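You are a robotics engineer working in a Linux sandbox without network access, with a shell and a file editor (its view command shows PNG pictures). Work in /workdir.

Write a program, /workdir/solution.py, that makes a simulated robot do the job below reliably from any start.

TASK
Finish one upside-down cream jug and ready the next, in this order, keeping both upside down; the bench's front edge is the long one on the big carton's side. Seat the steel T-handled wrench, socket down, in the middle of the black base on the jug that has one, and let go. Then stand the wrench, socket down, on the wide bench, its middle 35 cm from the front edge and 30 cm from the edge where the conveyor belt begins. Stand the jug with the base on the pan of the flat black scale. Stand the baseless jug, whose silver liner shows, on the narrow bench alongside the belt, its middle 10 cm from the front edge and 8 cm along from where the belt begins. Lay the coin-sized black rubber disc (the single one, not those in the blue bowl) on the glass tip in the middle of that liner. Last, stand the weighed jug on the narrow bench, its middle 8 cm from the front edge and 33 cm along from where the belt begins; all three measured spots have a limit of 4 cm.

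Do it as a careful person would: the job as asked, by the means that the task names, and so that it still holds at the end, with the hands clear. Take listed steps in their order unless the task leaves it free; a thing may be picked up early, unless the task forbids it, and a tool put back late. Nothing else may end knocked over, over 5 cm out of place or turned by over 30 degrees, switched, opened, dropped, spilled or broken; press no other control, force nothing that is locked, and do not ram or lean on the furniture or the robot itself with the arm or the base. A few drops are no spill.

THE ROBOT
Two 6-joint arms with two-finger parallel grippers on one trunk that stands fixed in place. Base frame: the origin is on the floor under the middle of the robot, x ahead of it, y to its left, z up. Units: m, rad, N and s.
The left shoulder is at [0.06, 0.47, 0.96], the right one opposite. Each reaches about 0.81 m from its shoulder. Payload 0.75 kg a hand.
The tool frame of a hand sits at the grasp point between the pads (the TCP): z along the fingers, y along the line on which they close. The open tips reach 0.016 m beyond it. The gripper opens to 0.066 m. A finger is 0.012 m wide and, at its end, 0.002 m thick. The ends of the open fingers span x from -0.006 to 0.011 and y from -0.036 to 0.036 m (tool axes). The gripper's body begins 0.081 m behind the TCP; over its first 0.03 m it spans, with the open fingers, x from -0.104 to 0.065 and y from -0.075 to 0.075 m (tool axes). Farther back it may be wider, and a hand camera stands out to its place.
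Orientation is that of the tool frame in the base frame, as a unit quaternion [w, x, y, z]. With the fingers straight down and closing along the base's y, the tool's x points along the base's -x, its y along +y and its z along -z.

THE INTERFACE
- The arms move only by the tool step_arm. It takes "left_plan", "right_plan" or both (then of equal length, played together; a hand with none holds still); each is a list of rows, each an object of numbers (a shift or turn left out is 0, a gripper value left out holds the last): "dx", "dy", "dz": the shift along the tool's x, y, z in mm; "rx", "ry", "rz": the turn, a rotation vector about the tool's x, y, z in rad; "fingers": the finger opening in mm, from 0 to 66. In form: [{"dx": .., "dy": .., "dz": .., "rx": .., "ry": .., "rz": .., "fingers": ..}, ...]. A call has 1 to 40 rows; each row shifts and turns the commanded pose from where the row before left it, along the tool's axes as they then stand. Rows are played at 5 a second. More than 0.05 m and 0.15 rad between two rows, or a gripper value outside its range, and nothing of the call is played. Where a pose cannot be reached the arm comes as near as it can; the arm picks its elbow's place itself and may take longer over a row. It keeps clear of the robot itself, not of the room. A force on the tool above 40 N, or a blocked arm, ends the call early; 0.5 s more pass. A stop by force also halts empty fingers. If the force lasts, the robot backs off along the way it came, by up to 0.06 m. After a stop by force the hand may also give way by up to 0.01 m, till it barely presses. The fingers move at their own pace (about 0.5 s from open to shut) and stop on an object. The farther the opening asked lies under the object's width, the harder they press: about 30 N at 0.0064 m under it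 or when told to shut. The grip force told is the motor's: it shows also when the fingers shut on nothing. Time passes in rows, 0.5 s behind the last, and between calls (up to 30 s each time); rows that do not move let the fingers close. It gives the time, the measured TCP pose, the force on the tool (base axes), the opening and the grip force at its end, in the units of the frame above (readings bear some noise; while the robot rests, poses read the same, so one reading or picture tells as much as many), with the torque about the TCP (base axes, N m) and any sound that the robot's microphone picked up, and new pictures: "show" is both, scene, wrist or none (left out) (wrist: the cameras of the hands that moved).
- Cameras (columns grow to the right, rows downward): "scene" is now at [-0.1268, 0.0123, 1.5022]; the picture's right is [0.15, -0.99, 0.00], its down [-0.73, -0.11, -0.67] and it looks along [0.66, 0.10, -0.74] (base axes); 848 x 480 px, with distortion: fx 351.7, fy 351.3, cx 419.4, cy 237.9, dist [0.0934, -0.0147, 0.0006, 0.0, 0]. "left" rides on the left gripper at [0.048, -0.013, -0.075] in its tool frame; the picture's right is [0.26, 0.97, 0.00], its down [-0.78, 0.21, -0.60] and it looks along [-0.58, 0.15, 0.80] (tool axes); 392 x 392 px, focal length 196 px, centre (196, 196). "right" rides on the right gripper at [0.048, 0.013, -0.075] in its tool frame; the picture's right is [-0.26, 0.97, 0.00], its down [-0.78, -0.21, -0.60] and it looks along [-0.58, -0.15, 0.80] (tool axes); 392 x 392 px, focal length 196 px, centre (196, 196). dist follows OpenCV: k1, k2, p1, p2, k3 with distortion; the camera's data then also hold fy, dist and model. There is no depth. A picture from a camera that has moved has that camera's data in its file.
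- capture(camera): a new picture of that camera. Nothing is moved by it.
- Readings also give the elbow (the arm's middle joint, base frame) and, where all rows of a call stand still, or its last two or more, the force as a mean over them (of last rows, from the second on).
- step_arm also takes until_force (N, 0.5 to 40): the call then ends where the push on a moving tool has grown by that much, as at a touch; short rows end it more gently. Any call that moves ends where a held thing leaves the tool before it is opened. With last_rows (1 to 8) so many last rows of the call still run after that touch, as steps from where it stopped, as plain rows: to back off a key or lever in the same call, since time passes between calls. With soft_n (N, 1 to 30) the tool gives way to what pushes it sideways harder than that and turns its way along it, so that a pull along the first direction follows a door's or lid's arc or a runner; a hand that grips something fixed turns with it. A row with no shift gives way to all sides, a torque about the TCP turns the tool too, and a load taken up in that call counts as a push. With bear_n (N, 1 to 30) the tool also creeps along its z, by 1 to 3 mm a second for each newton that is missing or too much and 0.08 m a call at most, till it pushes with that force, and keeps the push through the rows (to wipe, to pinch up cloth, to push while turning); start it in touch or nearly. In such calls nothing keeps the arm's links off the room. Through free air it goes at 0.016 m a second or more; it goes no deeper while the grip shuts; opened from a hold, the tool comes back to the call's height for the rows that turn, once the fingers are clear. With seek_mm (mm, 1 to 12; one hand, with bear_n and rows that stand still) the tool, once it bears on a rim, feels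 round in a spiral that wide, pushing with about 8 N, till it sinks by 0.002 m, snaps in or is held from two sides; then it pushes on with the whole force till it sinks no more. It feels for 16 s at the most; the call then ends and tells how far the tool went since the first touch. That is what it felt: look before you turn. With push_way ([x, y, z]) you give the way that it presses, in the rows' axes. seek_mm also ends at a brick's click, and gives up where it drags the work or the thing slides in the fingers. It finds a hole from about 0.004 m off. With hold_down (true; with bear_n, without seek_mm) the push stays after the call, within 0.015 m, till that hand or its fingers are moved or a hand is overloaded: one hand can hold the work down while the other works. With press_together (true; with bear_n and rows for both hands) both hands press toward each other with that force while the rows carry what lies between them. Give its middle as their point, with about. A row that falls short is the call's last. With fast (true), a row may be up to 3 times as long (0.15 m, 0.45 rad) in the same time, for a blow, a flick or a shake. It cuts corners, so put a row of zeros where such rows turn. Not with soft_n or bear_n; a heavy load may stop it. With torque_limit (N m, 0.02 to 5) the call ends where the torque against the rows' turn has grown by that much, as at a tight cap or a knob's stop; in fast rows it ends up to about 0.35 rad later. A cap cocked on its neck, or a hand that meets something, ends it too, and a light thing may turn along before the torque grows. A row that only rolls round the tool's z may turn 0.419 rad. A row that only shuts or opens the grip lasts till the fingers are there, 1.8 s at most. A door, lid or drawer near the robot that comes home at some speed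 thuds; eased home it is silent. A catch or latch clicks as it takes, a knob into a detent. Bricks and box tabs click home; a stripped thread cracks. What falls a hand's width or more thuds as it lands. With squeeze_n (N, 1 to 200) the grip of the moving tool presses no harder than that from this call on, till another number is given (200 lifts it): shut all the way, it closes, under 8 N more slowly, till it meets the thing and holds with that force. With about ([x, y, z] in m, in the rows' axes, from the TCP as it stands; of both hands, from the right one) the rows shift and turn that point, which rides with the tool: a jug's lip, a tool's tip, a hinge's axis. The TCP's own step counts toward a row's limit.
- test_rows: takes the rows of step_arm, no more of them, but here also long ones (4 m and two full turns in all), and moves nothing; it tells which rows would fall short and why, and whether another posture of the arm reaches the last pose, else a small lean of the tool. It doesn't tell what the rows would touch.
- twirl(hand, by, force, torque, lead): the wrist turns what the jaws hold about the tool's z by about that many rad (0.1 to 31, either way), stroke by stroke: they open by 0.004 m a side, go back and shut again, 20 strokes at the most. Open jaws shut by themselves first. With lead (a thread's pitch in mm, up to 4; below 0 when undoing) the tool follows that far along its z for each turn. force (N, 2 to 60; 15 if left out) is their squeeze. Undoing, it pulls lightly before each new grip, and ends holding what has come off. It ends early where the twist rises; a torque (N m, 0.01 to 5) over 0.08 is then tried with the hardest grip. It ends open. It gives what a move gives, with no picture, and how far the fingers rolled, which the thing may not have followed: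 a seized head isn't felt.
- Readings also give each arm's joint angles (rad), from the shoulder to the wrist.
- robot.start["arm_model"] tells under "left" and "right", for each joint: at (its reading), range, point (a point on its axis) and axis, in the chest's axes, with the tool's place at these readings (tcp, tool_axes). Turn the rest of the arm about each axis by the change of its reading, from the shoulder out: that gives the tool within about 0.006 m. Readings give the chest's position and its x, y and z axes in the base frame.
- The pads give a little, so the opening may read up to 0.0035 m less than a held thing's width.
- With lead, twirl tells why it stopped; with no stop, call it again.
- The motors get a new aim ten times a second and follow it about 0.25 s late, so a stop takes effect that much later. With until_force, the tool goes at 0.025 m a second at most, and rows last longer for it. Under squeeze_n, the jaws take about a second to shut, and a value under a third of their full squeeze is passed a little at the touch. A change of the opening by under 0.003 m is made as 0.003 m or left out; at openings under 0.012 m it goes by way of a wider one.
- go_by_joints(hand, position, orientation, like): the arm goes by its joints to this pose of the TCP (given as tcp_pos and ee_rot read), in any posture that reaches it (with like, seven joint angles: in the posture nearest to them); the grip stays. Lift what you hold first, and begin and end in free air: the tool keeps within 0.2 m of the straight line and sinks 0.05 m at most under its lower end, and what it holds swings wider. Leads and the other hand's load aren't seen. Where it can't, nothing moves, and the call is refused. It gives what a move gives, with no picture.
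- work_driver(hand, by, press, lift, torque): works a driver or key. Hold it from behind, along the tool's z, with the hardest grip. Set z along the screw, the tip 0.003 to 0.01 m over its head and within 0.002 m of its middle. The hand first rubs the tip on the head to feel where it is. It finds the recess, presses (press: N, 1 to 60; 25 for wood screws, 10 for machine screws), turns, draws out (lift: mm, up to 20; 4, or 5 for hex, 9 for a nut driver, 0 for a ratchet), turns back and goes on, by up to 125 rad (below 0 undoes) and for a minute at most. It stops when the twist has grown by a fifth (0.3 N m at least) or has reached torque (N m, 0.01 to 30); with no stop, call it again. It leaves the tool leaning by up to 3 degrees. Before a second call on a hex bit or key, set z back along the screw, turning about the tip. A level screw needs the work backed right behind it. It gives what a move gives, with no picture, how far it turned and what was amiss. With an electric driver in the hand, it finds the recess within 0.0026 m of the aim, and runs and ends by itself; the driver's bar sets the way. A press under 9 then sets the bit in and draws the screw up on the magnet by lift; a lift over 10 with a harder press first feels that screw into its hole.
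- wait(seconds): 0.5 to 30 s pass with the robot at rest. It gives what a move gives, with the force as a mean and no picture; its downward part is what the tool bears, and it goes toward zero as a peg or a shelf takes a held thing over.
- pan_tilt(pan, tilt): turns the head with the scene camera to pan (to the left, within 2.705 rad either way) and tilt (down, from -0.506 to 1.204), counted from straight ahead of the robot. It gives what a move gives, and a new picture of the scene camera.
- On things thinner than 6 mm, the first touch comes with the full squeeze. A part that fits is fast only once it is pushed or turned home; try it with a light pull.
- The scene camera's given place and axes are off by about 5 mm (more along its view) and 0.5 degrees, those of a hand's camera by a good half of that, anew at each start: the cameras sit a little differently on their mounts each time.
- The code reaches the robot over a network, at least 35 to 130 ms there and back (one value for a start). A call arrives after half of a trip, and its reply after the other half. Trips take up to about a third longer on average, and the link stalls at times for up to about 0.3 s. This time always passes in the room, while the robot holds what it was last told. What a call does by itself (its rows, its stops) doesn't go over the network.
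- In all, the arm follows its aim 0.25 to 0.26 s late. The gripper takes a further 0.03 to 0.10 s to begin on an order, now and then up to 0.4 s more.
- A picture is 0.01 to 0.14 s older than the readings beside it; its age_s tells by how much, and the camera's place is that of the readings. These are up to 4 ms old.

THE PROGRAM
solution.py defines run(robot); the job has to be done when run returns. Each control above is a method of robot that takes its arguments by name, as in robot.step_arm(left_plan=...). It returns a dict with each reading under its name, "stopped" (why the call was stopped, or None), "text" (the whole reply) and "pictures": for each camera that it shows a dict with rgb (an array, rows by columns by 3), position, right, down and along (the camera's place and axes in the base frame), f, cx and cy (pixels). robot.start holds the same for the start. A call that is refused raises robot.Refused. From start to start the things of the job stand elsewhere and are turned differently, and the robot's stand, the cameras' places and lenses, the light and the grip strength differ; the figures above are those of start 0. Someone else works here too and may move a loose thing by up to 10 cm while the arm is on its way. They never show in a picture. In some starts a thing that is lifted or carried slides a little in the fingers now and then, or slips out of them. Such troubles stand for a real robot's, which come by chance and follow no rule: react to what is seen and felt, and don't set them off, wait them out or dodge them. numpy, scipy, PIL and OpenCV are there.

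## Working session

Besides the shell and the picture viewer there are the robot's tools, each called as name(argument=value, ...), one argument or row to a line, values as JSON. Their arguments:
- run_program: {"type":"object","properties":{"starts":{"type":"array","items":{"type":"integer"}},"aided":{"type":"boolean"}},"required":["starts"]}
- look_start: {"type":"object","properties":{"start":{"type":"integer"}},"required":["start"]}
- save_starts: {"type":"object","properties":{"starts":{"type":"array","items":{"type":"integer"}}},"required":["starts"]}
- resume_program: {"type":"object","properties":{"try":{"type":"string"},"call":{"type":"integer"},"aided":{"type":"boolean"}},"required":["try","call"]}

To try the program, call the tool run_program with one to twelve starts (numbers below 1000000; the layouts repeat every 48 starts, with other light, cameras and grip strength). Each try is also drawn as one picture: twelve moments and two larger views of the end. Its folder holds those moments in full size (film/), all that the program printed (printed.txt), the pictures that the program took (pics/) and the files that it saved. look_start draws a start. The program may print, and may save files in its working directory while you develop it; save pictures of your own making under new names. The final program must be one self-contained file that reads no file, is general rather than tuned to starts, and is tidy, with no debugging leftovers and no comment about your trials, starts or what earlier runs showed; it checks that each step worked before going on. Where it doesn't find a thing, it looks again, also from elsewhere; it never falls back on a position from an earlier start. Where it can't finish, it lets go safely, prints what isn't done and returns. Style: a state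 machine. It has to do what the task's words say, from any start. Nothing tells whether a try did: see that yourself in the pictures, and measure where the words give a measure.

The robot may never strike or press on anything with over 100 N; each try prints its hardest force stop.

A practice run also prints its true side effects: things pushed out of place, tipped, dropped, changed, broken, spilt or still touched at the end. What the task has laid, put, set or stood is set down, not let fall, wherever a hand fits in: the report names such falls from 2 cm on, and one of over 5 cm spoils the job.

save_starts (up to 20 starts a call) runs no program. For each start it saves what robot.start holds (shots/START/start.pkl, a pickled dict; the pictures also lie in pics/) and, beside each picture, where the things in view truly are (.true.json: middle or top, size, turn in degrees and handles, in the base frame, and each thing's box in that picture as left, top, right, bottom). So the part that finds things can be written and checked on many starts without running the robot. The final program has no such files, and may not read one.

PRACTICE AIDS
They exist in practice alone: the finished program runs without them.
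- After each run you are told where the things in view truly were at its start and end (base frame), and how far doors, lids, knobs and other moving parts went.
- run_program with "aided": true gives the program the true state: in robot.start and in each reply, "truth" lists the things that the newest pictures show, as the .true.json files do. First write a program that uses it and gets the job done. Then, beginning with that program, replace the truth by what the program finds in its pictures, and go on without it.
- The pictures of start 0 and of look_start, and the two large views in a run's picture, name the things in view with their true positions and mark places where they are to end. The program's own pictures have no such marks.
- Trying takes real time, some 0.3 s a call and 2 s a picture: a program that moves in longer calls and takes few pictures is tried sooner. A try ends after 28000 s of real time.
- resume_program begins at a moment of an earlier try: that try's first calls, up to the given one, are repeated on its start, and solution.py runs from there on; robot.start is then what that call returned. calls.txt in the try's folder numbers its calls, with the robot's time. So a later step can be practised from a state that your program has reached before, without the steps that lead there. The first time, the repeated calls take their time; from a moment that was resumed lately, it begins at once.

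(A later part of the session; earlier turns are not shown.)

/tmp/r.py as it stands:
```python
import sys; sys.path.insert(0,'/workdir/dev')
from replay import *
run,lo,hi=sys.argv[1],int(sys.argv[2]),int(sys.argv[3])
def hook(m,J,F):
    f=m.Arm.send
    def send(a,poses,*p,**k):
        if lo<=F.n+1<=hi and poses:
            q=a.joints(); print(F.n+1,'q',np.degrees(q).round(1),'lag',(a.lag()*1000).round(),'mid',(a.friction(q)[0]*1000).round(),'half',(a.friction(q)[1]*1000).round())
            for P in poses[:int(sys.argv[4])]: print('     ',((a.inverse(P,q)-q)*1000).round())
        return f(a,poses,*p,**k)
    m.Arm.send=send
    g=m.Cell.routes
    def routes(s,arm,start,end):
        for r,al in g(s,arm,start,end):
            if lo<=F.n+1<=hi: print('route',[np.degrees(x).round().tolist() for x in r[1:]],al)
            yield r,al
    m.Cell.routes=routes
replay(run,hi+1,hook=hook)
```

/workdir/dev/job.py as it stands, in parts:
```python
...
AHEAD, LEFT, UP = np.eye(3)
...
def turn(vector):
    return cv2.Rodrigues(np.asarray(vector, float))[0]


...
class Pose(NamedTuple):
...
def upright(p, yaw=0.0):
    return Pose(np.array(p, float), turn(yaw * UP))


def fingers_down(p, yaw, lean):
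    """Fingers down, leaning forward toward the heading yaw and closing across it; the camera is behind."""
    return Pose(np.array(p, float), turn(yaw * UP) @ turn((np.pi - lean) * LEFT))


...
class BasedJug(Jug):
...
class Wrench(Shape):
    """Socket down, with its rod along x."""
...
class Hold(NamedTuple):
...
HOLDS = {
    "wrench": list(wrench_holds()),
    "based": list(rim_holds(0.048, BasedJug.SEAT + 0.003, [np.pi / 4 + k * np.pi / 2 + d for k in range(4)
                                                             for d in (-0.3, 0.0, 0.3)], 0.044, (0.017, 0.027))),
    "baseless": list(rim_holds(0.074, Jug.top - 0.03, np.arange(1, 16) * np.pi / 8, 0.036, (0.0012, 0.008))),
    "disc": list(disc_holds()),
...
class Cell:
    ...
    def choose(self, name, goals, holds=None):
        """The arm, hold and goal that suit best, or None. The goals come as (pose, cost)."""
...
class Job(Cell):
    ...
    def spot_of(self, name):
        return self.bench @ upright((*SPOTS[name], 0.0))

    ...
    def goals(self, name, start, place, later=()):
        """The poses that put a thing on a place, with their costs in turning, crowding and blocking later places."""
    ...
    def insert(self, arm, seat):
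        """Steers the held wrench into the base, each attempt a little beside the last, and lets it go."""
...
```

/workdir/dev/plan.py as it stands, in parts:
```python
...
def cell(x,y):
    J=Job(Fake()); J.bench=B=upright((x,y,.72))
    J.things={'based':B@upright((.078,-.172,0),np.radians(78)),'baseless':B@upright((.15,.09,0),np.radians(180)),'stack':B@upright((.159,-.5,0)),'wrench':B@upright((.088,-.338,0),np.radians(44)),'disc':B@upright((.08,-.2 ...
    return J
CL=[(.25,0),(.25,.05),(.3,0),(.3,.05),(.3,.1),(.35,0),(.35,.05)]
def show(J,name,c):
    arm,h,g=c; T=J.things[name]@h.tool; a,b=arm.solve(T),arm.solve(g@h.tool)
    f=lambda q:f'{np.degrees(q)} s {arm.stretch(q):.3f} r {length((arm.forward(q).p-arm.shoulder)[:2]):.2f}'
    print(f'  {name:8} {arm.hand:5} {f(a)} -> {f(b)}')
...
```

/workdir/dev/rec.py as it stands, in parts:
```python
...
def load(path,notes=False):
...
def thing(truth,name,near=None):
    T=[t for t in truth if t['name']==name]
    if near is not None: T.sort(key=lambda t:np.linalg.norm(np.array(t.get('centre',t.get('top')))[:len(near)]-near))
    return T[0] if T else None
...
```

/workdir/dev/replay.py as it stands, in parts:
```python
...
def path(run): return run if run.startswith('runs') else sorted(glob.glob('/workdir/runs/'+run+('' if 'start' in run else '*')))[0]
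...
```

```bash
cd /workdir; for s in 50 55; do echo == $s; grep -v ' S \|by_joints' runs/040_start$s/out.txt | sed -n '/ stand_wrench t=/,$p' | sed 's/the left arm was stopped: //; s/(left hand): the force on the tool passed its limit at/F/; s/(the readings.*//; s/; based va.*//' | cut -c1-170 | head -48; done
```

```text
== 50
#46 stand_wrench t=104.2 socket w [ 428. -122. 1000.] y-146 t0 z0.964
  #48-48 choose left z [0.37, -0.86, -0.36] p [ 480.3 -101.4 1029.2] q [49.1 38.9 61.6 55.2 19.9 33.1] dyaw 60 q [  6.7  53.9  86.6   0.3 -29.2  92.9] cpu 0.1
  #52 find H WrenchedJug 0.68/200 [451.1 -93.3 702.8] yaw 78.5 tilt [ 5.8 -3.9] d [  1.3  10.8 -19. ]
  #56 find H WrenchedJug 0.60/167 [ 410.6 -133.7  717.7] yaw 78.9 tilt [-0.9  1. ] d [-13.   -2.7   7.8]
  #48-61 take w 10.5 off [-18.4  -1.6  -2.3] skew [ 3.3  1.6 -5.9] held-nominal [0.2 0.6 0.2] cpu 3.1
  #64 held H Wrench 0.71/145 [ 428.5 -127.   979.5] yaw 40.9 tilt [ 7.6 -2.4] d [11.4 -3.7 -3.7]
  #63-64 check_load w 10.5 socket w [ 432. -128. 1023.] y-139 t8 z0.972 cpu 3.5
  #67 STOP stretch 0.537 stopped in row 22 (left hand): the held thing left the tool; the commanded pose is now the measured one
Trouble while standing the wrench on the wide bench: stopped in row 22 (left hand): the held thing left the tool; the commanded pose is now the measured one.
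#67 let_go t=154.1 
#70 stand_wrench t=159.1 socket w [702. 289. 756.] y-36 t0 z0.72
  #73-73 choose left z [0.86, 0.43, -0.27] p [671.3 316.2 785.5] q [ 28.6  60.   73.8  80.8 -53.   42.2] dyaw -30 q [  9.4  52.6  91.9  11.8 -36.   83.8] cpu 0.0
  #77 find H Wrench 0.80/94 [719.3 254.1 727.2] yaw -38.7 tilt [-0.  -3.3] d [ 22.  -25.6   9.4]
  #79 find H Wrench 0.75/155 [715.6 257.7 719. ] yaw -38.5 tilt [-0.4  0.6] d [ 1.6  4.  -0.1]
  #73-84 take w 8.1 off [  4.  -23.1  -1. ] skew [ 0.5  0.9 -4.5] held-nominal [ 0.8 -1.8  0.7] cpu 3.3
  #87 held H Wrench 0.62/126 [726.4 253.7 738.1] yaw -36.1 tilt [1.2 2.2] d [-3.   3.5 -0.4]
  #86-87 check_load w 8.1 socket w [716. 279. 773.] y-35 t2 z0.733 cpu 3.5
  #90 STOP stretch 0.548 stopped in row 5 F 40 N 
  #91 STOP stretch 0.549 stopped in row 7 F 40 N 
  #92 STOP stretch 0.549 stopped in row 6 F 40 N 
  #93 STOP stretch 0.550 stopped in row 7 F 40 N 
Trouble with the wrench: stopped in row 7 F 40 N 
  #94 STOP stretch 0.550 stopped in row 4 F 40 N 
  #95 STOP stretch 0.549 stopped in row 6 F 40 N 
  #96 STOP stretch 0.549 stopped in row 5 F 40 N 
  #97 STOP stretch 0.549 stopped in row 6 F 40 N 
Trouble with the wrench: stopped in row 6 F 40 N 
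  #98 STOP stretch 0.549 stopped in row 4 F 40 N 
  #99 STOP stretch 0.549 stopped in row 6 F 40 N 
  #100 STOP stretch 0.549 stopped in row 7 F 40 N 
  #101 STOP stretch 0.549 stopped in row 5 F 40 N 
Trouble while standing the wrench on the wide bench: stopped in row 5 F 40 N 
#101 let_go t=217.3 
  #102 STOP stretch 0.549 stopped in row 5 F 40 N 
  #103 STOP stretch 0.549 stopped in row 5 F 40 N 
  #104 STOP stretch 0.549 stopped in row 6 F 40 N 
  #105 STOP stretch 0.549 stopped in row 6 F 40 N 
  #106 STOP stretch 0.549 stopped in row 4 F 40 N 
  #107 STOP stretch 0.548 stopped in row 5 F 40 N 
  #108 STOP stretch 0.549 stopped in row 7 F 40 N 
  #109 STOP stretch 0.549 stopped in row 6 F 40 N 
  #110 STOP stretch 0.549 stopped in row 5 F 40 N 
  #111 STOP stretch 0.549 stopped in row 6 F 40 N 
  #112 STOP stretch 0.549 stopped in row 6 F 40 N 
  #113 STOP stretch 0.549 stopped in row 6 F 40 N 
Trouble while standing the wrench on the wide bench: a hand is not free.
#113 let_go t=236.3 
  #114 STOP stretch 0.549 stopped in row 5 F 40 N 
== 55
#61 stand_wrench t=114.0 socket w [ 379. -171. 1000.] y-146 t0 z0.964
  #63-63 choose left z [0.5, -0.79, -0.36] p [ 345.9 -212.3 1029.3] q [ 70.5  46.3  48.1 -35.2  21.  -51.9] dyaw 30 q [ 18.6  50.6  94.8 -15.  -34.8 -80.9] cpu 0.1
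  #65 find H WrenchedJug 0.63/168 [ 375.6 -169.3  723.5] yaw 85.8 tilt [ 0.4 -0. ] d [-14.8  10.1   3.5]
  #67 find H WrenchedJug 0.47/109 [ 383.  -181.3  719.4] yaw 85.4 tilt [-0.2 -0.1] d [ 7.2 -8.3 -4.8]
  #63-74 take w 5.2 off [-7.7  0.9 -0.6] skew [-0.4 -0.1 -0.2] held-nominal [-0.5 -0.7 -0.3] cpu 3.1
  #77 held H Wrench 0.67/75 [ 376.7 -188.9  994. ] yaw 33.2 tilt [-5.3  2.6] d [-2.7 -6.4  0.7]
  #76-77 check_load w 4.8 socket w [ 377. -173. 1030.] y-143 t4 z0.987 cpu 3.3
  #80 STOP stretch 0.459 stopped in row 8 F 40 N 
Trouble with the wrench: stopped in row 8 F 40 N 
  #82 held H Wrench 0.71/97 [664.  277.  770.5] yaw 21.2 tilt [-2.8  9.8] d [  8.7 -11.2  -8.2]
  #81-82 check_load w 4.8 socket w [666. 290. 808.] y-153 t9 z0.753 cpu 3.2
  #84 held H Wrench 0.65/89 [663.1 291.9 751.3] yaw 21.0 tilt [-2.9 10.4] d [13.   2.9 -1.2]
  #83-84 check_load w 4.8 socket w [666. 305. 788.] y-153 t10 z0.733 cpu 3.1
  #85-93 touch_down True lag [-0.2 -0.5  2.2] F [-13.9, 2.8, 7.7] cpu 0.0
#97 stand_wrench t=191.2 socket w [642. 315. 764.] y-176 t16 z0.698
  #105 find H Wrench NONE near [ 517.9 -296.8  723.7] 
  #107 find H Wrench NONE near [ 498.5 -116.8  723.7] 
  #109 find H Wrench NONE near [ 497.4 -476.8  723.7] 
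  #112 find H Wrench NONE near [556.8  94.6 719.4] 
  #114 find H Wrench 0.45/81 [686.4 388.7 723. ] yaw 83.1 tilt [-0.3  0.3] d [79.3 74.5  3.6]
Trouble while standing the wrench on the wide bench: the wrench is not to be found.
#114 let_go t=229.3 
#117 stand_wrench t=234.6 socket w [685. 381. 755.] y93 t90 z0.692
  #121 find H BasedJug 0.90/94 [ 375.9 -172.   723.4] yaw 71.0 tilt [ 0.2 -0.3] d [ 0.1  0.1 -0.3]
  #121 rest H Wrench 0.38/109 [ 373.9 -173.2  970.3] yaw 84.3 tilt [ 7.7 -7.1] d [-7.7 -7.7  2. ]
  #127 find H Wrench NONE near [ 517.5 -297.3  723.3] 
  #129 find H Wrench 0.46/35 [ 589.6 -189.   725.5] yaw 88.9 tilt [0.3 1. ] d [ 92.6 -72.1   2.2]
  #131 find H Wrench 0.79/79 [ 380.1 -624.7  716. ] yaw 14.4 tilt [-2.3  0. ] d [-116.8 -145.1   -7.3]
  #131-131 choose None cpu 0.1
  #131-131 choose right z [-0.23, 0.9, -0.36] p [ 342.  -629.1  785.2] q [-46.   54.8  84.9  28.5 105.1 109.3] dyaw -60 q [ 16.1  42.1 154.5 -26.7 -84.3 -97.8] cpu 0.1
  #133 find H Wrench 0.56/127 [ 379.3 -636.5  711.4] yaw 7.0 tilt [-0.9  2.6] d [  1.7 -26.3 -11.9]
  #135 find H Wrench NONE near [ 385.7 -634.1  714.8] 
Trouble while standing the wrench on the wide bench: the wrench is not where it was.
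#135 let_go t=284.1 
#138 stand_wrench t=289.0 socket w [685. 381. 755.] y93 t90 z0.692
  #141-141 choose None cpu 0.1
  #141-141 choose right z [0.45, 0.15, -0.88] p [ 381.6 -621.3  782.9] q [ -39.1   19.5  133.3   69.1   27.3 -118.9] dyaw 120 q [  10.3   31.7  107.9   25.7   63.1 -142.9
  #143 find H Wrench 0.53/117 [ 376.5 -631.7  712.4] yaw 25.8 tilt [ 0.4 -2.6] d [ 6.3  6.6 -2.5]
  #145 find H Wrench NONE near [ 367.5 -633.1  709.5] 
Trouble while standing the wrench on the wide bench: the wrench is not where it was.
#145 let_go t=309.1 
#148 stand_wrench t=313.9 socket w [685. 381. 755.] y93 t90 z0.692
  #151-151 choose None cpu 0.1
  #151-151 choose right z [-0.24, 0.9, -0.36] p [ 323.4 -633.9  785.2] q [-46.2  54.1  86.1  23.5 105.5 109.3] dyaw -60 q [ 11.5  40.6 153.2 -35.6 -79.9 -95.2] cpu 0.1
  #153 find H Wrench 0.48/112 [ 360.2 -644.3  696.8] yaw 23.3 tilt [-0.1  5.2] d [ -1.4 -11.6 -12.9]
  #155 find H Wrench NONE near [ 370.  -644.   699.5] 
Trouble while standing the wrench on the wide bench: the wrench is not where it was.
#155 let_go t=334.1 
```

```bash
cd /workdir && ./py /tmp/r.py 040_start55 78 81 30 2>&1 | cut -c1-150 | tail -62; ./py - <<'E'
import sys; sys.path.insert(0,'/workdir/dev')
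import rec,numpy as np
L=rec.load('/workdir/runs/040_start55')
for n in range(78,98):
    r=L[n][2]; t=rec.thing(r.get('truth') or [],'socket wrench')
    print(n,L[n][0],r['clock'],r['left_tcp_pos'],np.degrees(np.delete(r['left_joint angles'],2)).round(),r['left_wrist_force'],r['left_gripper_width'],(t['centre'],t['tilt']) if t and r.get('pictures') else '')
E
```

```text
Trouble while seating the wrench in the base: the right arm was stopped: stopped in row 6 (right hand): the held thing left the tool; the commanded po
route [[16.0, 52.0, 32.0, -41.0, 38.0, -45.0], [16.0, 52.0, 89.0, -31.0, -20.0, -71.0], [16.0, 43.0, 99.0, -29.0, -31.0, -76.0]] 0.018
route [[16.0, 52.0, 32.0, -41.0, 38.0, -45.0], [16.0, 52.0, 79.0, -33.0, -10.0, -67.0], [16.0, 43.0, 99.0, -29.0, -31.0, -76.0]] 0.018
78 q [ 73.7  51.5  32.  -40.7  37.9 -44.8] lag [-1. 54. 14. 14.  4. 12.] mid [-1. 56. 12.  8.  7. 10.] half [ 3. 28.  8.  2.  4.  3.]
      [ -7. -54. -14. -14.  -4. -12.]
      [-20. -54. -14. -14.  -4. -12.]
      [-42. -54. -14. -14.  -4. -12.]
      [-71. -54. -14. -14.  -4. -12.]
      [-107.  -54.  -14.  -14.   -4.  -12.]
      [-148.  -54.  -14.  -14.   -4.  -12.]
      [-195.  -54.  -14.  -14.   -4.  -12.]
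      [-245.  -54.  -14.  -14.   -4.  -12.]
      [-299.  -54.  -14.  -14.   -4.  -12.]
      [-356.  -54.  -14.  -14.   -4.  -12.]
      [-415.  -54.  -14.  -14.   -4.  -12.]
      [-475.  -54.  -14.  -14.   -4.  -12.]
      [-535.  -54.  -14.  -14.   -4.  -12.]
      [-595.  -54.  -14.  -14.   -4.  -12.]
      [-654.  -54.  -14.  -14.   -4.  -12.]
      [-711.  -54.  -14.  -14.   -4.  -12.]
      [-765.  -54.  -14.  -14.   -4.  -12.]
      [-816.  -54.  -14.  -14.   -4.  -12.]
      [-862.  -54.  -14.  -14.   -4.  -12.]
      [-904.  -54.  -14.  -14.   -4.  -12.]
      [-939.  -54.  -14.  -14.   -4.  -12.]
      [-968.  -54.  -14.  -14.   -4.  -12.]
      [-990.  -54.  -14.  -14.   -4.  -12.]
      [-1004.   -54.   -14.   -14.    -4.   -12.]
      [-1008.   -54.   -14.   -14.    -4.   -12.]
      [-1008.   -31.     4.   -13.   -20.   -17.]
      [-1008.   -31.    27.    -0.   -44.   -27.]
      [-1008.   -31.    64.     6.   -81.   -44.]
      [-1008.   -31.   111.    14.  -129.   -66.]
      [-1008.   -31.   167.    24.  -187.   -93.]
80 q [ 16.1  51.4  78.4 -32.6  -9.6 -67.1] lag [-1. 49.  3.  6. 16.  4.] mid [-2. 52. 14.  7.  7. 11.] half [ 3. 25.  8.  2.  4.  3.]
      [  1. -24.   5.  -6. -20.  -1.]
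      [  1. -80.  21.  -1. -36. -14.]
      [  1. -96.  60.   6. -76. -33.]
      [   1. -119.  117.   15. -134.  -59.]
      [   1. -145.  182.   26. -200.  -89.]
      [   1. -172.  247.   38. -266. -119.]
      [   1. -195.  303.   47. -323. -145.]
      [   1. -211.  343.   54. -364. -164.]
      [   1. -217.  358.   57. -379. -171.]
Trouble with the wrench: the left arm was stopped: stopped in row 8 (left hand): the force on the tool passed its limit at 40 N (the readings are from
route [[16.0, 47.0, 93.0, -31.0, -24.0, -73.0], [16.0, 43.0, 99.0, -29.0, -31.0, -76.0], [16.0, 43.0, 99.0, -29.0, -31.0, -76.0]] 0.0
81 q [ 16.1  47.2  92.7 -30.6 -23.7 -73.3] lag [ 0.  0.  0.  0. -0.  0.] mid [-2. 49. 14.  7.  7. 11.] half [ 3. 23.  8.  2.  4.  3.]
      [ -0. -83.  12.  -1. -31. -22.]
      [  -0. -108.   51.    8.  -72.  -38.]
      [  -0. -133.   91.   18. -114.  -55.]
      [  -0. -144.  109.   22. -133.  -63.]
78 step_arm 162.3 [0.7672, 0.2931, 0.9069] [ 16.  51.  58. -36.  12. -57.] [2.7, -2.4, -0.7] 0.0048 
79 go_by_joints 163.5 [0.7, 0.2666, 0.8044] [ 16.  51.  78. -33. -10. -67.] [13.0, -4.5, -9.8] 0.0048 
80 step_arm 165.6 [0.6485, 0.2577, 0.7952] [ 16.  47.  93. -31. -24. -73.] [-16.5, 3.7, 3.7] 0.0048 
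81 step_arm 167.1 [0.6378, 0.2514, 0.838] [ 16.  42.  98. -29. -30. -76.] [18.1, -4.5, -16.2] 0.0048 
82 step_arm 167.9 [0.637, 0.2515, 0.8379] [ 16.  42.  98. -29. -30. -77.] [17.7, -5.7, -17.5] 0.0048 ([0.666, 0.29, 0.808], 9)
83 step_arm 173.2 [0.6371, 0.2664, 0.8194] [ 14.  44.  98. -31. -33. -76.] [-0.8, -1.0, 2.2] 0.0048 
84 step_arm 174.0 [0.637, 0.2665, 0.8192] [ 14.  44.  98. -31. -33. -76.] [-1.8, -1.2, 2.1] 0.0048 ([0.666, 0.305, 0.788], 10)
85 step_arm 178.7 [0.635, 0.2685, 0.8061] [ 14.  45.  99. -30. -33. -76.] [-1.4, 1.2, 2.6] 0.0048 
86 step_arm 179.9 [0.6378, 0.2674, 0.8079] [ 14.  46.  98. -30. -33. -76.] [-14.6, 2.7, 4.2] 0.0048 
87 step_arm 180.7 [0.6377, 0.2673, 0.8048] [ 14.  46.  98. -30. -33. -76.] [-14.0, 1.9, 4.9] 0.0048 
88 step_arm 181.4 [0.6374, 0.2674, 0.8014] [ 14.  47.  98. -30. -34. -77.] [-13.4, 3.7, 6.3] 0.0048 
89 step_arm 182.2 [0.6377, 0.2678, 0.7987] [ 14.  47.  97. -30. -34. -77.] [-12.7, 3.6, 4.5] 0.0048 
90 step_arm 183.0 [0.6383, 0.2674, 0.7959] [ 14.  47.  97. -30. -34. -77.] [-11.9, 3.4, 5.4] 0.0048 
91 step_arm 183.8 [0.6381, 0.2672, 0.7929] [ 14.  48.  97. -30. -34. -78.] [-12.8, 3.5, 5.9] 0.0048 
92 step_arm 184.5 [0.6385, 0.2671, 0.7924] [ 14.  48.  97. -29. -35. -78.] [-12.4, 2.3, 7.1] 0.0048 
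93 step_arm 185.3 [0.6386, 0.2669, 0.7918] [ 14.  48.  97. -29. -35. -79.] [-13.9, 2.8, 7.7] 0.0048 
94 step_arm 186.1 [0.6404, 0.2667, 0.7935] [ 14.  48.  96. -29. -35. -79.] [-6.4, 3.2, -6.1] 0.0048 
95 step_arm 188.0 [0.6426, 0.2646, 0.7969] [ 14.  48.  96. -29. -35. -79.] [-3.1, 0.6, -7.1] 0.04 
96 step_arm 189.8 [0.6298, 0.2749, 0.81] [ 13.  45. 101. -29. -38. -80.] [14.8, -4.1, -15.5] 0.0403 
97 step_arm 191.2 [0.5957, 0.2945, 0.8215] [ 12.  39. 111. -29. -41. -81.] [14.0, -4.7, -13.6] 0.0403 
```

View /workdir/runs/040_start55/film.png

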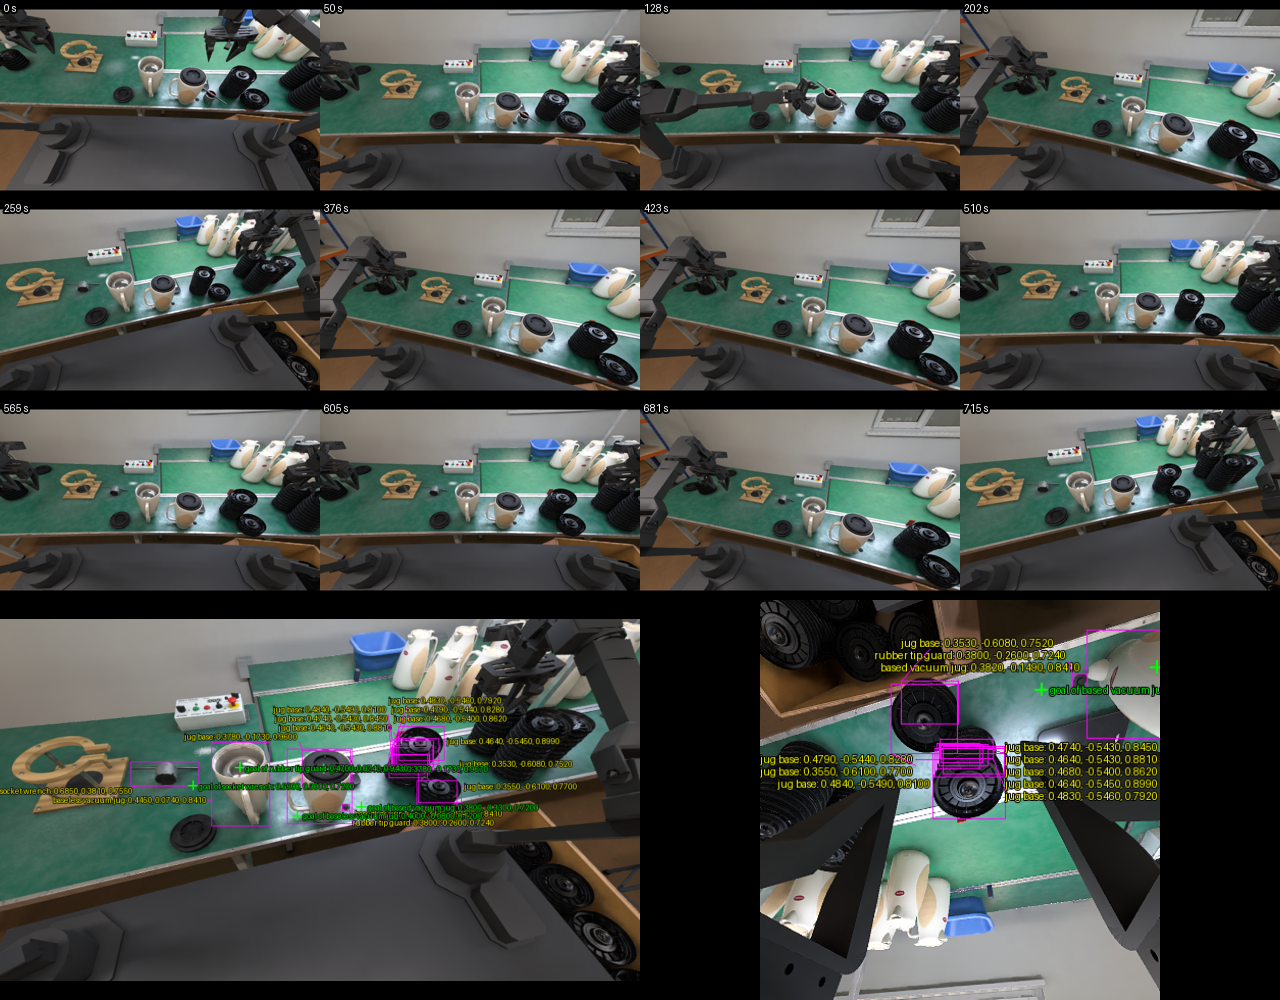

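```bash
cd /workdir && grep -n 'class Fingers' -A40 src/p1*.py; grep -n 'def fingers_down' -A8 src/p0*.py; grep -n 'class BasedJug' -A12 src/p1*.py; sed -n 68,100p src/p1*.py
```

```text
419:class Fingers(Shape):
420-    """In the tool's frame. The y of a point on a finger is counted from its pad."""
421-
422-    EDGES = np.array([[[0.0, -0.2, 18.1], [-20.7, 5.5, -37.5]],
423-                      [[7.9, 0.8, 17.9], [12.2, 10.4, -3.5]],
424-                      [[5.8, 0.2, 15.6], [2.2, 0.1, 15.4]]]) / 1000
425-    BLADE = np.array([[8, -0.5, 16], [0, -0.5, 16], [8, 2.5, 16], [0, 2.5, 16], [15.5, 17, -18], [13, 2, -18],
426-                      [-25, 6, -48], [-25, 30, -48], [15, 25, -40], [15, 4, -40]]) / 1000
427-    KNUCKLE = np.array([[x, y, z] for x, z in ((-22, -50), (-22, -70), (20, -32), (27, -42), (27, -70))
428-                        for y in (4, 60)]) / 1000
429-
430-    def __init__(self, opening):
431-        self.opening = opening
432-
433-    def both(self, points):
434-        return [(points + self.opening / 2 * LEFT) * [1, side, 1] for side in (1, -1)]
435-
436-    def turning_outline(self, eye):
437-        return np.vstack([segment(*edge, out, count, DARK) for edges, side in zip(self.both(self.EDGES), (1, -1))
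438-                          for edge, out, count in zip(edges, (-side * LEFT, side * LEFT + UP, UP), (30, 16, 6))])
439-
440-    def hulls(self, eye):
441-        return self.both(self.BLADE) + self.both(self.KNUCKLE)
100:def fingers_down(p, yaw, lean):
101-    """Fingers down, leaning forward toward the heading yaw and closing across it; the camera is behind."""
102-    return Pose(np.array(p, float), turn(yaw * UP) @ turn((np.pi - lean) * LEFT))
202:class BasedJug(Jug):
203-    SEAT, LIP = 0.244, 0.0095  # the height of the floor in the base's middle, and of the ring over it
204-    RING, RECESS, CROWN = 0.061, 0.0371, 0.2532
205-    LUG_HALF, LUG_TOP = 0.0019, 0.2522
206-
207-    def round_outline(self, eye):
208-        return np.vstack([super().round_outline(eye), circle(self.RECESS, self.CROWN, self.dense(32, eye), ANY),
209-                          circle(self.BORE - self.flare(eye), self.top, self.dense(70, eye), DARK)])
210-
211-    def turning_outline(self, eye):
212-        lugs = [segment(0.029 * out + side, 0.0352 * out + side, side - self.LUG_TOP * UP, 5, BRIGHT)
213-                for out in heading(np.arange(4) * np.pi / 2)
214-                for side in np.outer([1, -1], self.LUG_HALF * np.cross(UP, out)) + self.LUG_TOP * UP]

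class Shape:
    """A thing in its own frame: the origin is under its axis, on what it stands on."""

    top = 0.0                  # height of the part that is seen best
    symmetry = 2 * np.pi       # the turn after which it looks the same
    middle = np.zeros(3)       # the point that is put on a measured spot
    least_share = 0.45         # of its outline in view that must lie on edges of the picture
    least_count = 35           # of such points
    held_share = 0.58          # the same share, when it is seen in the fingers
    swings = np.linspace(-0.3, 0.3, 11)    # by which it may turn between the pads
    slide = 0.015              # by which it may shift there

    def flare(self, eye):
        """By how much a thin bright rim seems wider on each side."""
        return 0.002 * min(length(eye - self.top * UP), 0.4)

    def dense(self, count, eye):
        """The number of points on a line: more of them from close by, where only a part is in view."""
        return int(count * np.clip(0.3 / length(eye - self.top * UP), 1, 2.5))

    def round_outline(self, eye):
        return NO_OUTLINE

    def turning_outline(self, eye):
        return NO_OUTLINE

    def hulls(self, eye):
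        """Sets of points whose hulls together cover it."""
        return [self.round_outline(eye)[:, :3], self.turning_outline(eye)[:, :3]]

    def gap(self, points):
        """Distance to the surface, below zero inside."""
```

```bash
cd /workdir && cat > /tmp/em.py <<'E'
import sys; sys.path.insert(0,'/workdir/dev')
from plan import *
def mid(yaw,lean,roll,a=0.012):
    R=turn(roll*AHEAD)@fingers_down(np.zeros(3),yaw,lean).R
    return Pose(Wrench.ROD_HEIGHT*UP-R@[0.003,0,0.016-a],R)
E=[Hold(mid(y,-0.95,r),0.03,(0.004,0.012),0.0) for y in (0,np.pi) for r in (-.3,-.15,0,.15,.3)]
M=[Hold(mid(y,l,r,0.01),0.02,(0.004,0.012),0.0) for y in (0,np.pi) for l in (-.15,0,.15) for r in (-.9,.9)]
for x,y in CL:
  print(x,y)
  for nm,H in (('E',E),('M',M),('side',[h for h in HOLDS['wrench'] if h.play<1])):
    best=[]
    for k in range(2):
        J=cell(x,y); J.things['wrench']=J.things['based']@upright(BasedJug.SEAT*UP,np.pi/4+k*np.pi/2)
        c=J.choose('wrench',J.goals('wrench',J.things['wrench'],J.spot_of('wrench')),H)
        if c: show(J,'wrench',c) if print(nm,k,end='') is None else 0
  J=cell(x,y); jug=J.things['based']
  c=J.choose('wrench',[(jug@upright(BasedJug.SEAT*UP,np.pi/4+k*np.pi/2),0) for k in (0,2)]); print('ins123',end=''); show(J,'wrench',c)
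E
./py /tmp/em.py
```

```text
0.25 0
E 0  wrench   left  [  69.   37.   56.   -9.   32. -159.] s 0.560 r 0.69 -> [ 1. 53. 77. 68. 60. 71.] s 0.508 r 0.56
M 1  wrench   left  [ 67.  39.  51.   1.  38. -84.] s 0.569 r 0.69 -> [ 16.  38. 107. -19. -18. -70.] s 0.407 r 0.56
side 1  wrench   left  [ 77.  40.  60. -57.  22. -28.] s 0.551 r 0.71 -> [ 21.  45. 111.  -8. -45. -87.] s 0.391 r 0.56
ins123  wrench   right [ 22.  12. 139.  20.  16. -40.] s 0.265 r 0.31 -> [ 41.   6.  90.  14.  82. -83.] s 0.470 r 0.40
0.25 0.05
E 0  wrench   left  [  69.   27.   73.  -21.   27. -155.] s 0.520 r 0.64 -> [-5. 50. 82. 69. 58. 58.] s 0.493 r 0.55
M 1  wrench   left  [ 65.  27.  71.   4.  30. -89.] s 0.526 r 0.65 -> [  9.  37. 109. -33. -21. -61.] s 0.397 r 0.55
side 0  wrench   left  [ 49.  35.  69.  72.  68. 163.] s 0.531 r 0.60 -> [  9.  42. 119. -26. -52. -91.] s 0.357 r 0.52
side 1  wrench   left  [ 75.  29.  79. -76.  18.  -8.] s 0.504 r 0.66 -> [ 14.  44. 114. -17. -48. -83.] s 0.376 r 0.54
ins123  wrench   right [ 31.  15. 135.  11.  17. -22.] s 0.287 r 0.34 -> [ 47.  13.  80.  14.  83. -78.] s 0.499 r 0.44
0.3 0
E 0  wrench   left  [  64.   43.   46.   -1.   36. -168.] s 0.579 r 0.71 -> [  10.   46.   93.  -60.  -22. -125.] s 0.459 r 0.61
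M 1  wrench   left  [62. 46. 39.  7. 44. 88.] s 0.589 r 0.71 -> [  4.  50.  81.  78.  37. -13.] s 0.498 r 0.61
side 1  wrench   left  [ 72.  43.  54. -43.  20. -43.] s 0.564 r 0.73 -> [ 19.  49.  99. -13. -37. -83.] s 0.436 r 0.61
ins123  wrench   right [ 19.  18. 129.  17.  21. -41.] s 0.312 r 0.36 -> [ 37.  14.  79.  14.  86. -87.] s 0.502 r 0.44
0.3 0.05
E 0  wrench   left  [  67.   33.   65.  -35.   33. -158.] s 0.541 r 0.67 -> [ 16.  44.  98.  38. -22. 132.] s 0.440 r 0.60
M 1  wrench   left  [ 63.  33.  62.  -8.  35. 100.] s 0.548 r 0.67 -> [ -2.  51.  78.  71.  45. -20.] s 0.507 r 0.60
side 1  wrench   left  [ 73.  34.  70. -70.  24. -16.] s 0.527 r 0.68 -> [  9.  47. 104. -35. -44. -76.] s 0.417 r 0.58
ins123  wrench   right [ 27.  20. 125.  11.  22. -27.] s 0.331 r 0.38 -> [ 42.  21.  69.  14.  88. -81.] s 0.530 r 0.47
0.3 0.1
E 0  wrench   left  [  65.   23.   80.  -38.   27. -154.] s 0.499 r 0.62 -> [  9.  43. 101.  22. -21. 144.] s 0.429 r 0.59
M 1  wrench   left  [60. 23. 77. -5. 28. 97.] s 0.508 r 0.62 -> [ -8.  52.  76.  68.  50. -21.] s 0.511 r 0.59
side 0  wrench   left  [ 42.  35.  69.  71.  76. 161.] s 0.531 r 0.57 -> [  9.  45. 110. -10. -44. -96.] s 0.395 r 0.57
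side 1  wrench   left  [ 71.  25.  86. -84.  21.  -0.] s 0.481 r 0.64 -> [  1.  47. 105. -43. -46. -73.] s 0.413 r 0.57
ins123  wrench   right [ 34.  22. 123.  13.  15. -23.] s 0.338 r 0.41 -> [ 44.  28.  59.  20.  89. -78.] s 0.554 r 0.51
0.35 0
side 1  wrench   left  [53. 47. 47. 34. 21. 56.] s 0.577 r 0.74 -> [ 12.  53.  88.  12. -30.  85.] s 0.476 r 0.65
ins123  wrench   right [ 15.  22. 122.  29.  20. -56.] s 0.343 r 0.40 -> [ 31.  23.  67.  20.  91. -92.] s 0.535 r 0.47
0.35 0.05
M 1  wrench   left  [ 59.  39.  50.  -2.  39. -87.] s 0.572 r 0.69 -> [ 19.  53.  73. -75.  30.   8.] s 0.519 r 0.65
side 1  wrench   left  [ 68.  38.  64. -59.  21. -28.] s 0.543 r 0.70 -> [  8.  52.  91. -42. -37. -68.] s 0.466 r 0.63
ins123  wrench   right [ 22.  24. 119.  22.  20. -41.] s 0.359 r 0.42 -> [ 36.  30.  56.  20.  93. -86.] s 0.560 r 0.51
```

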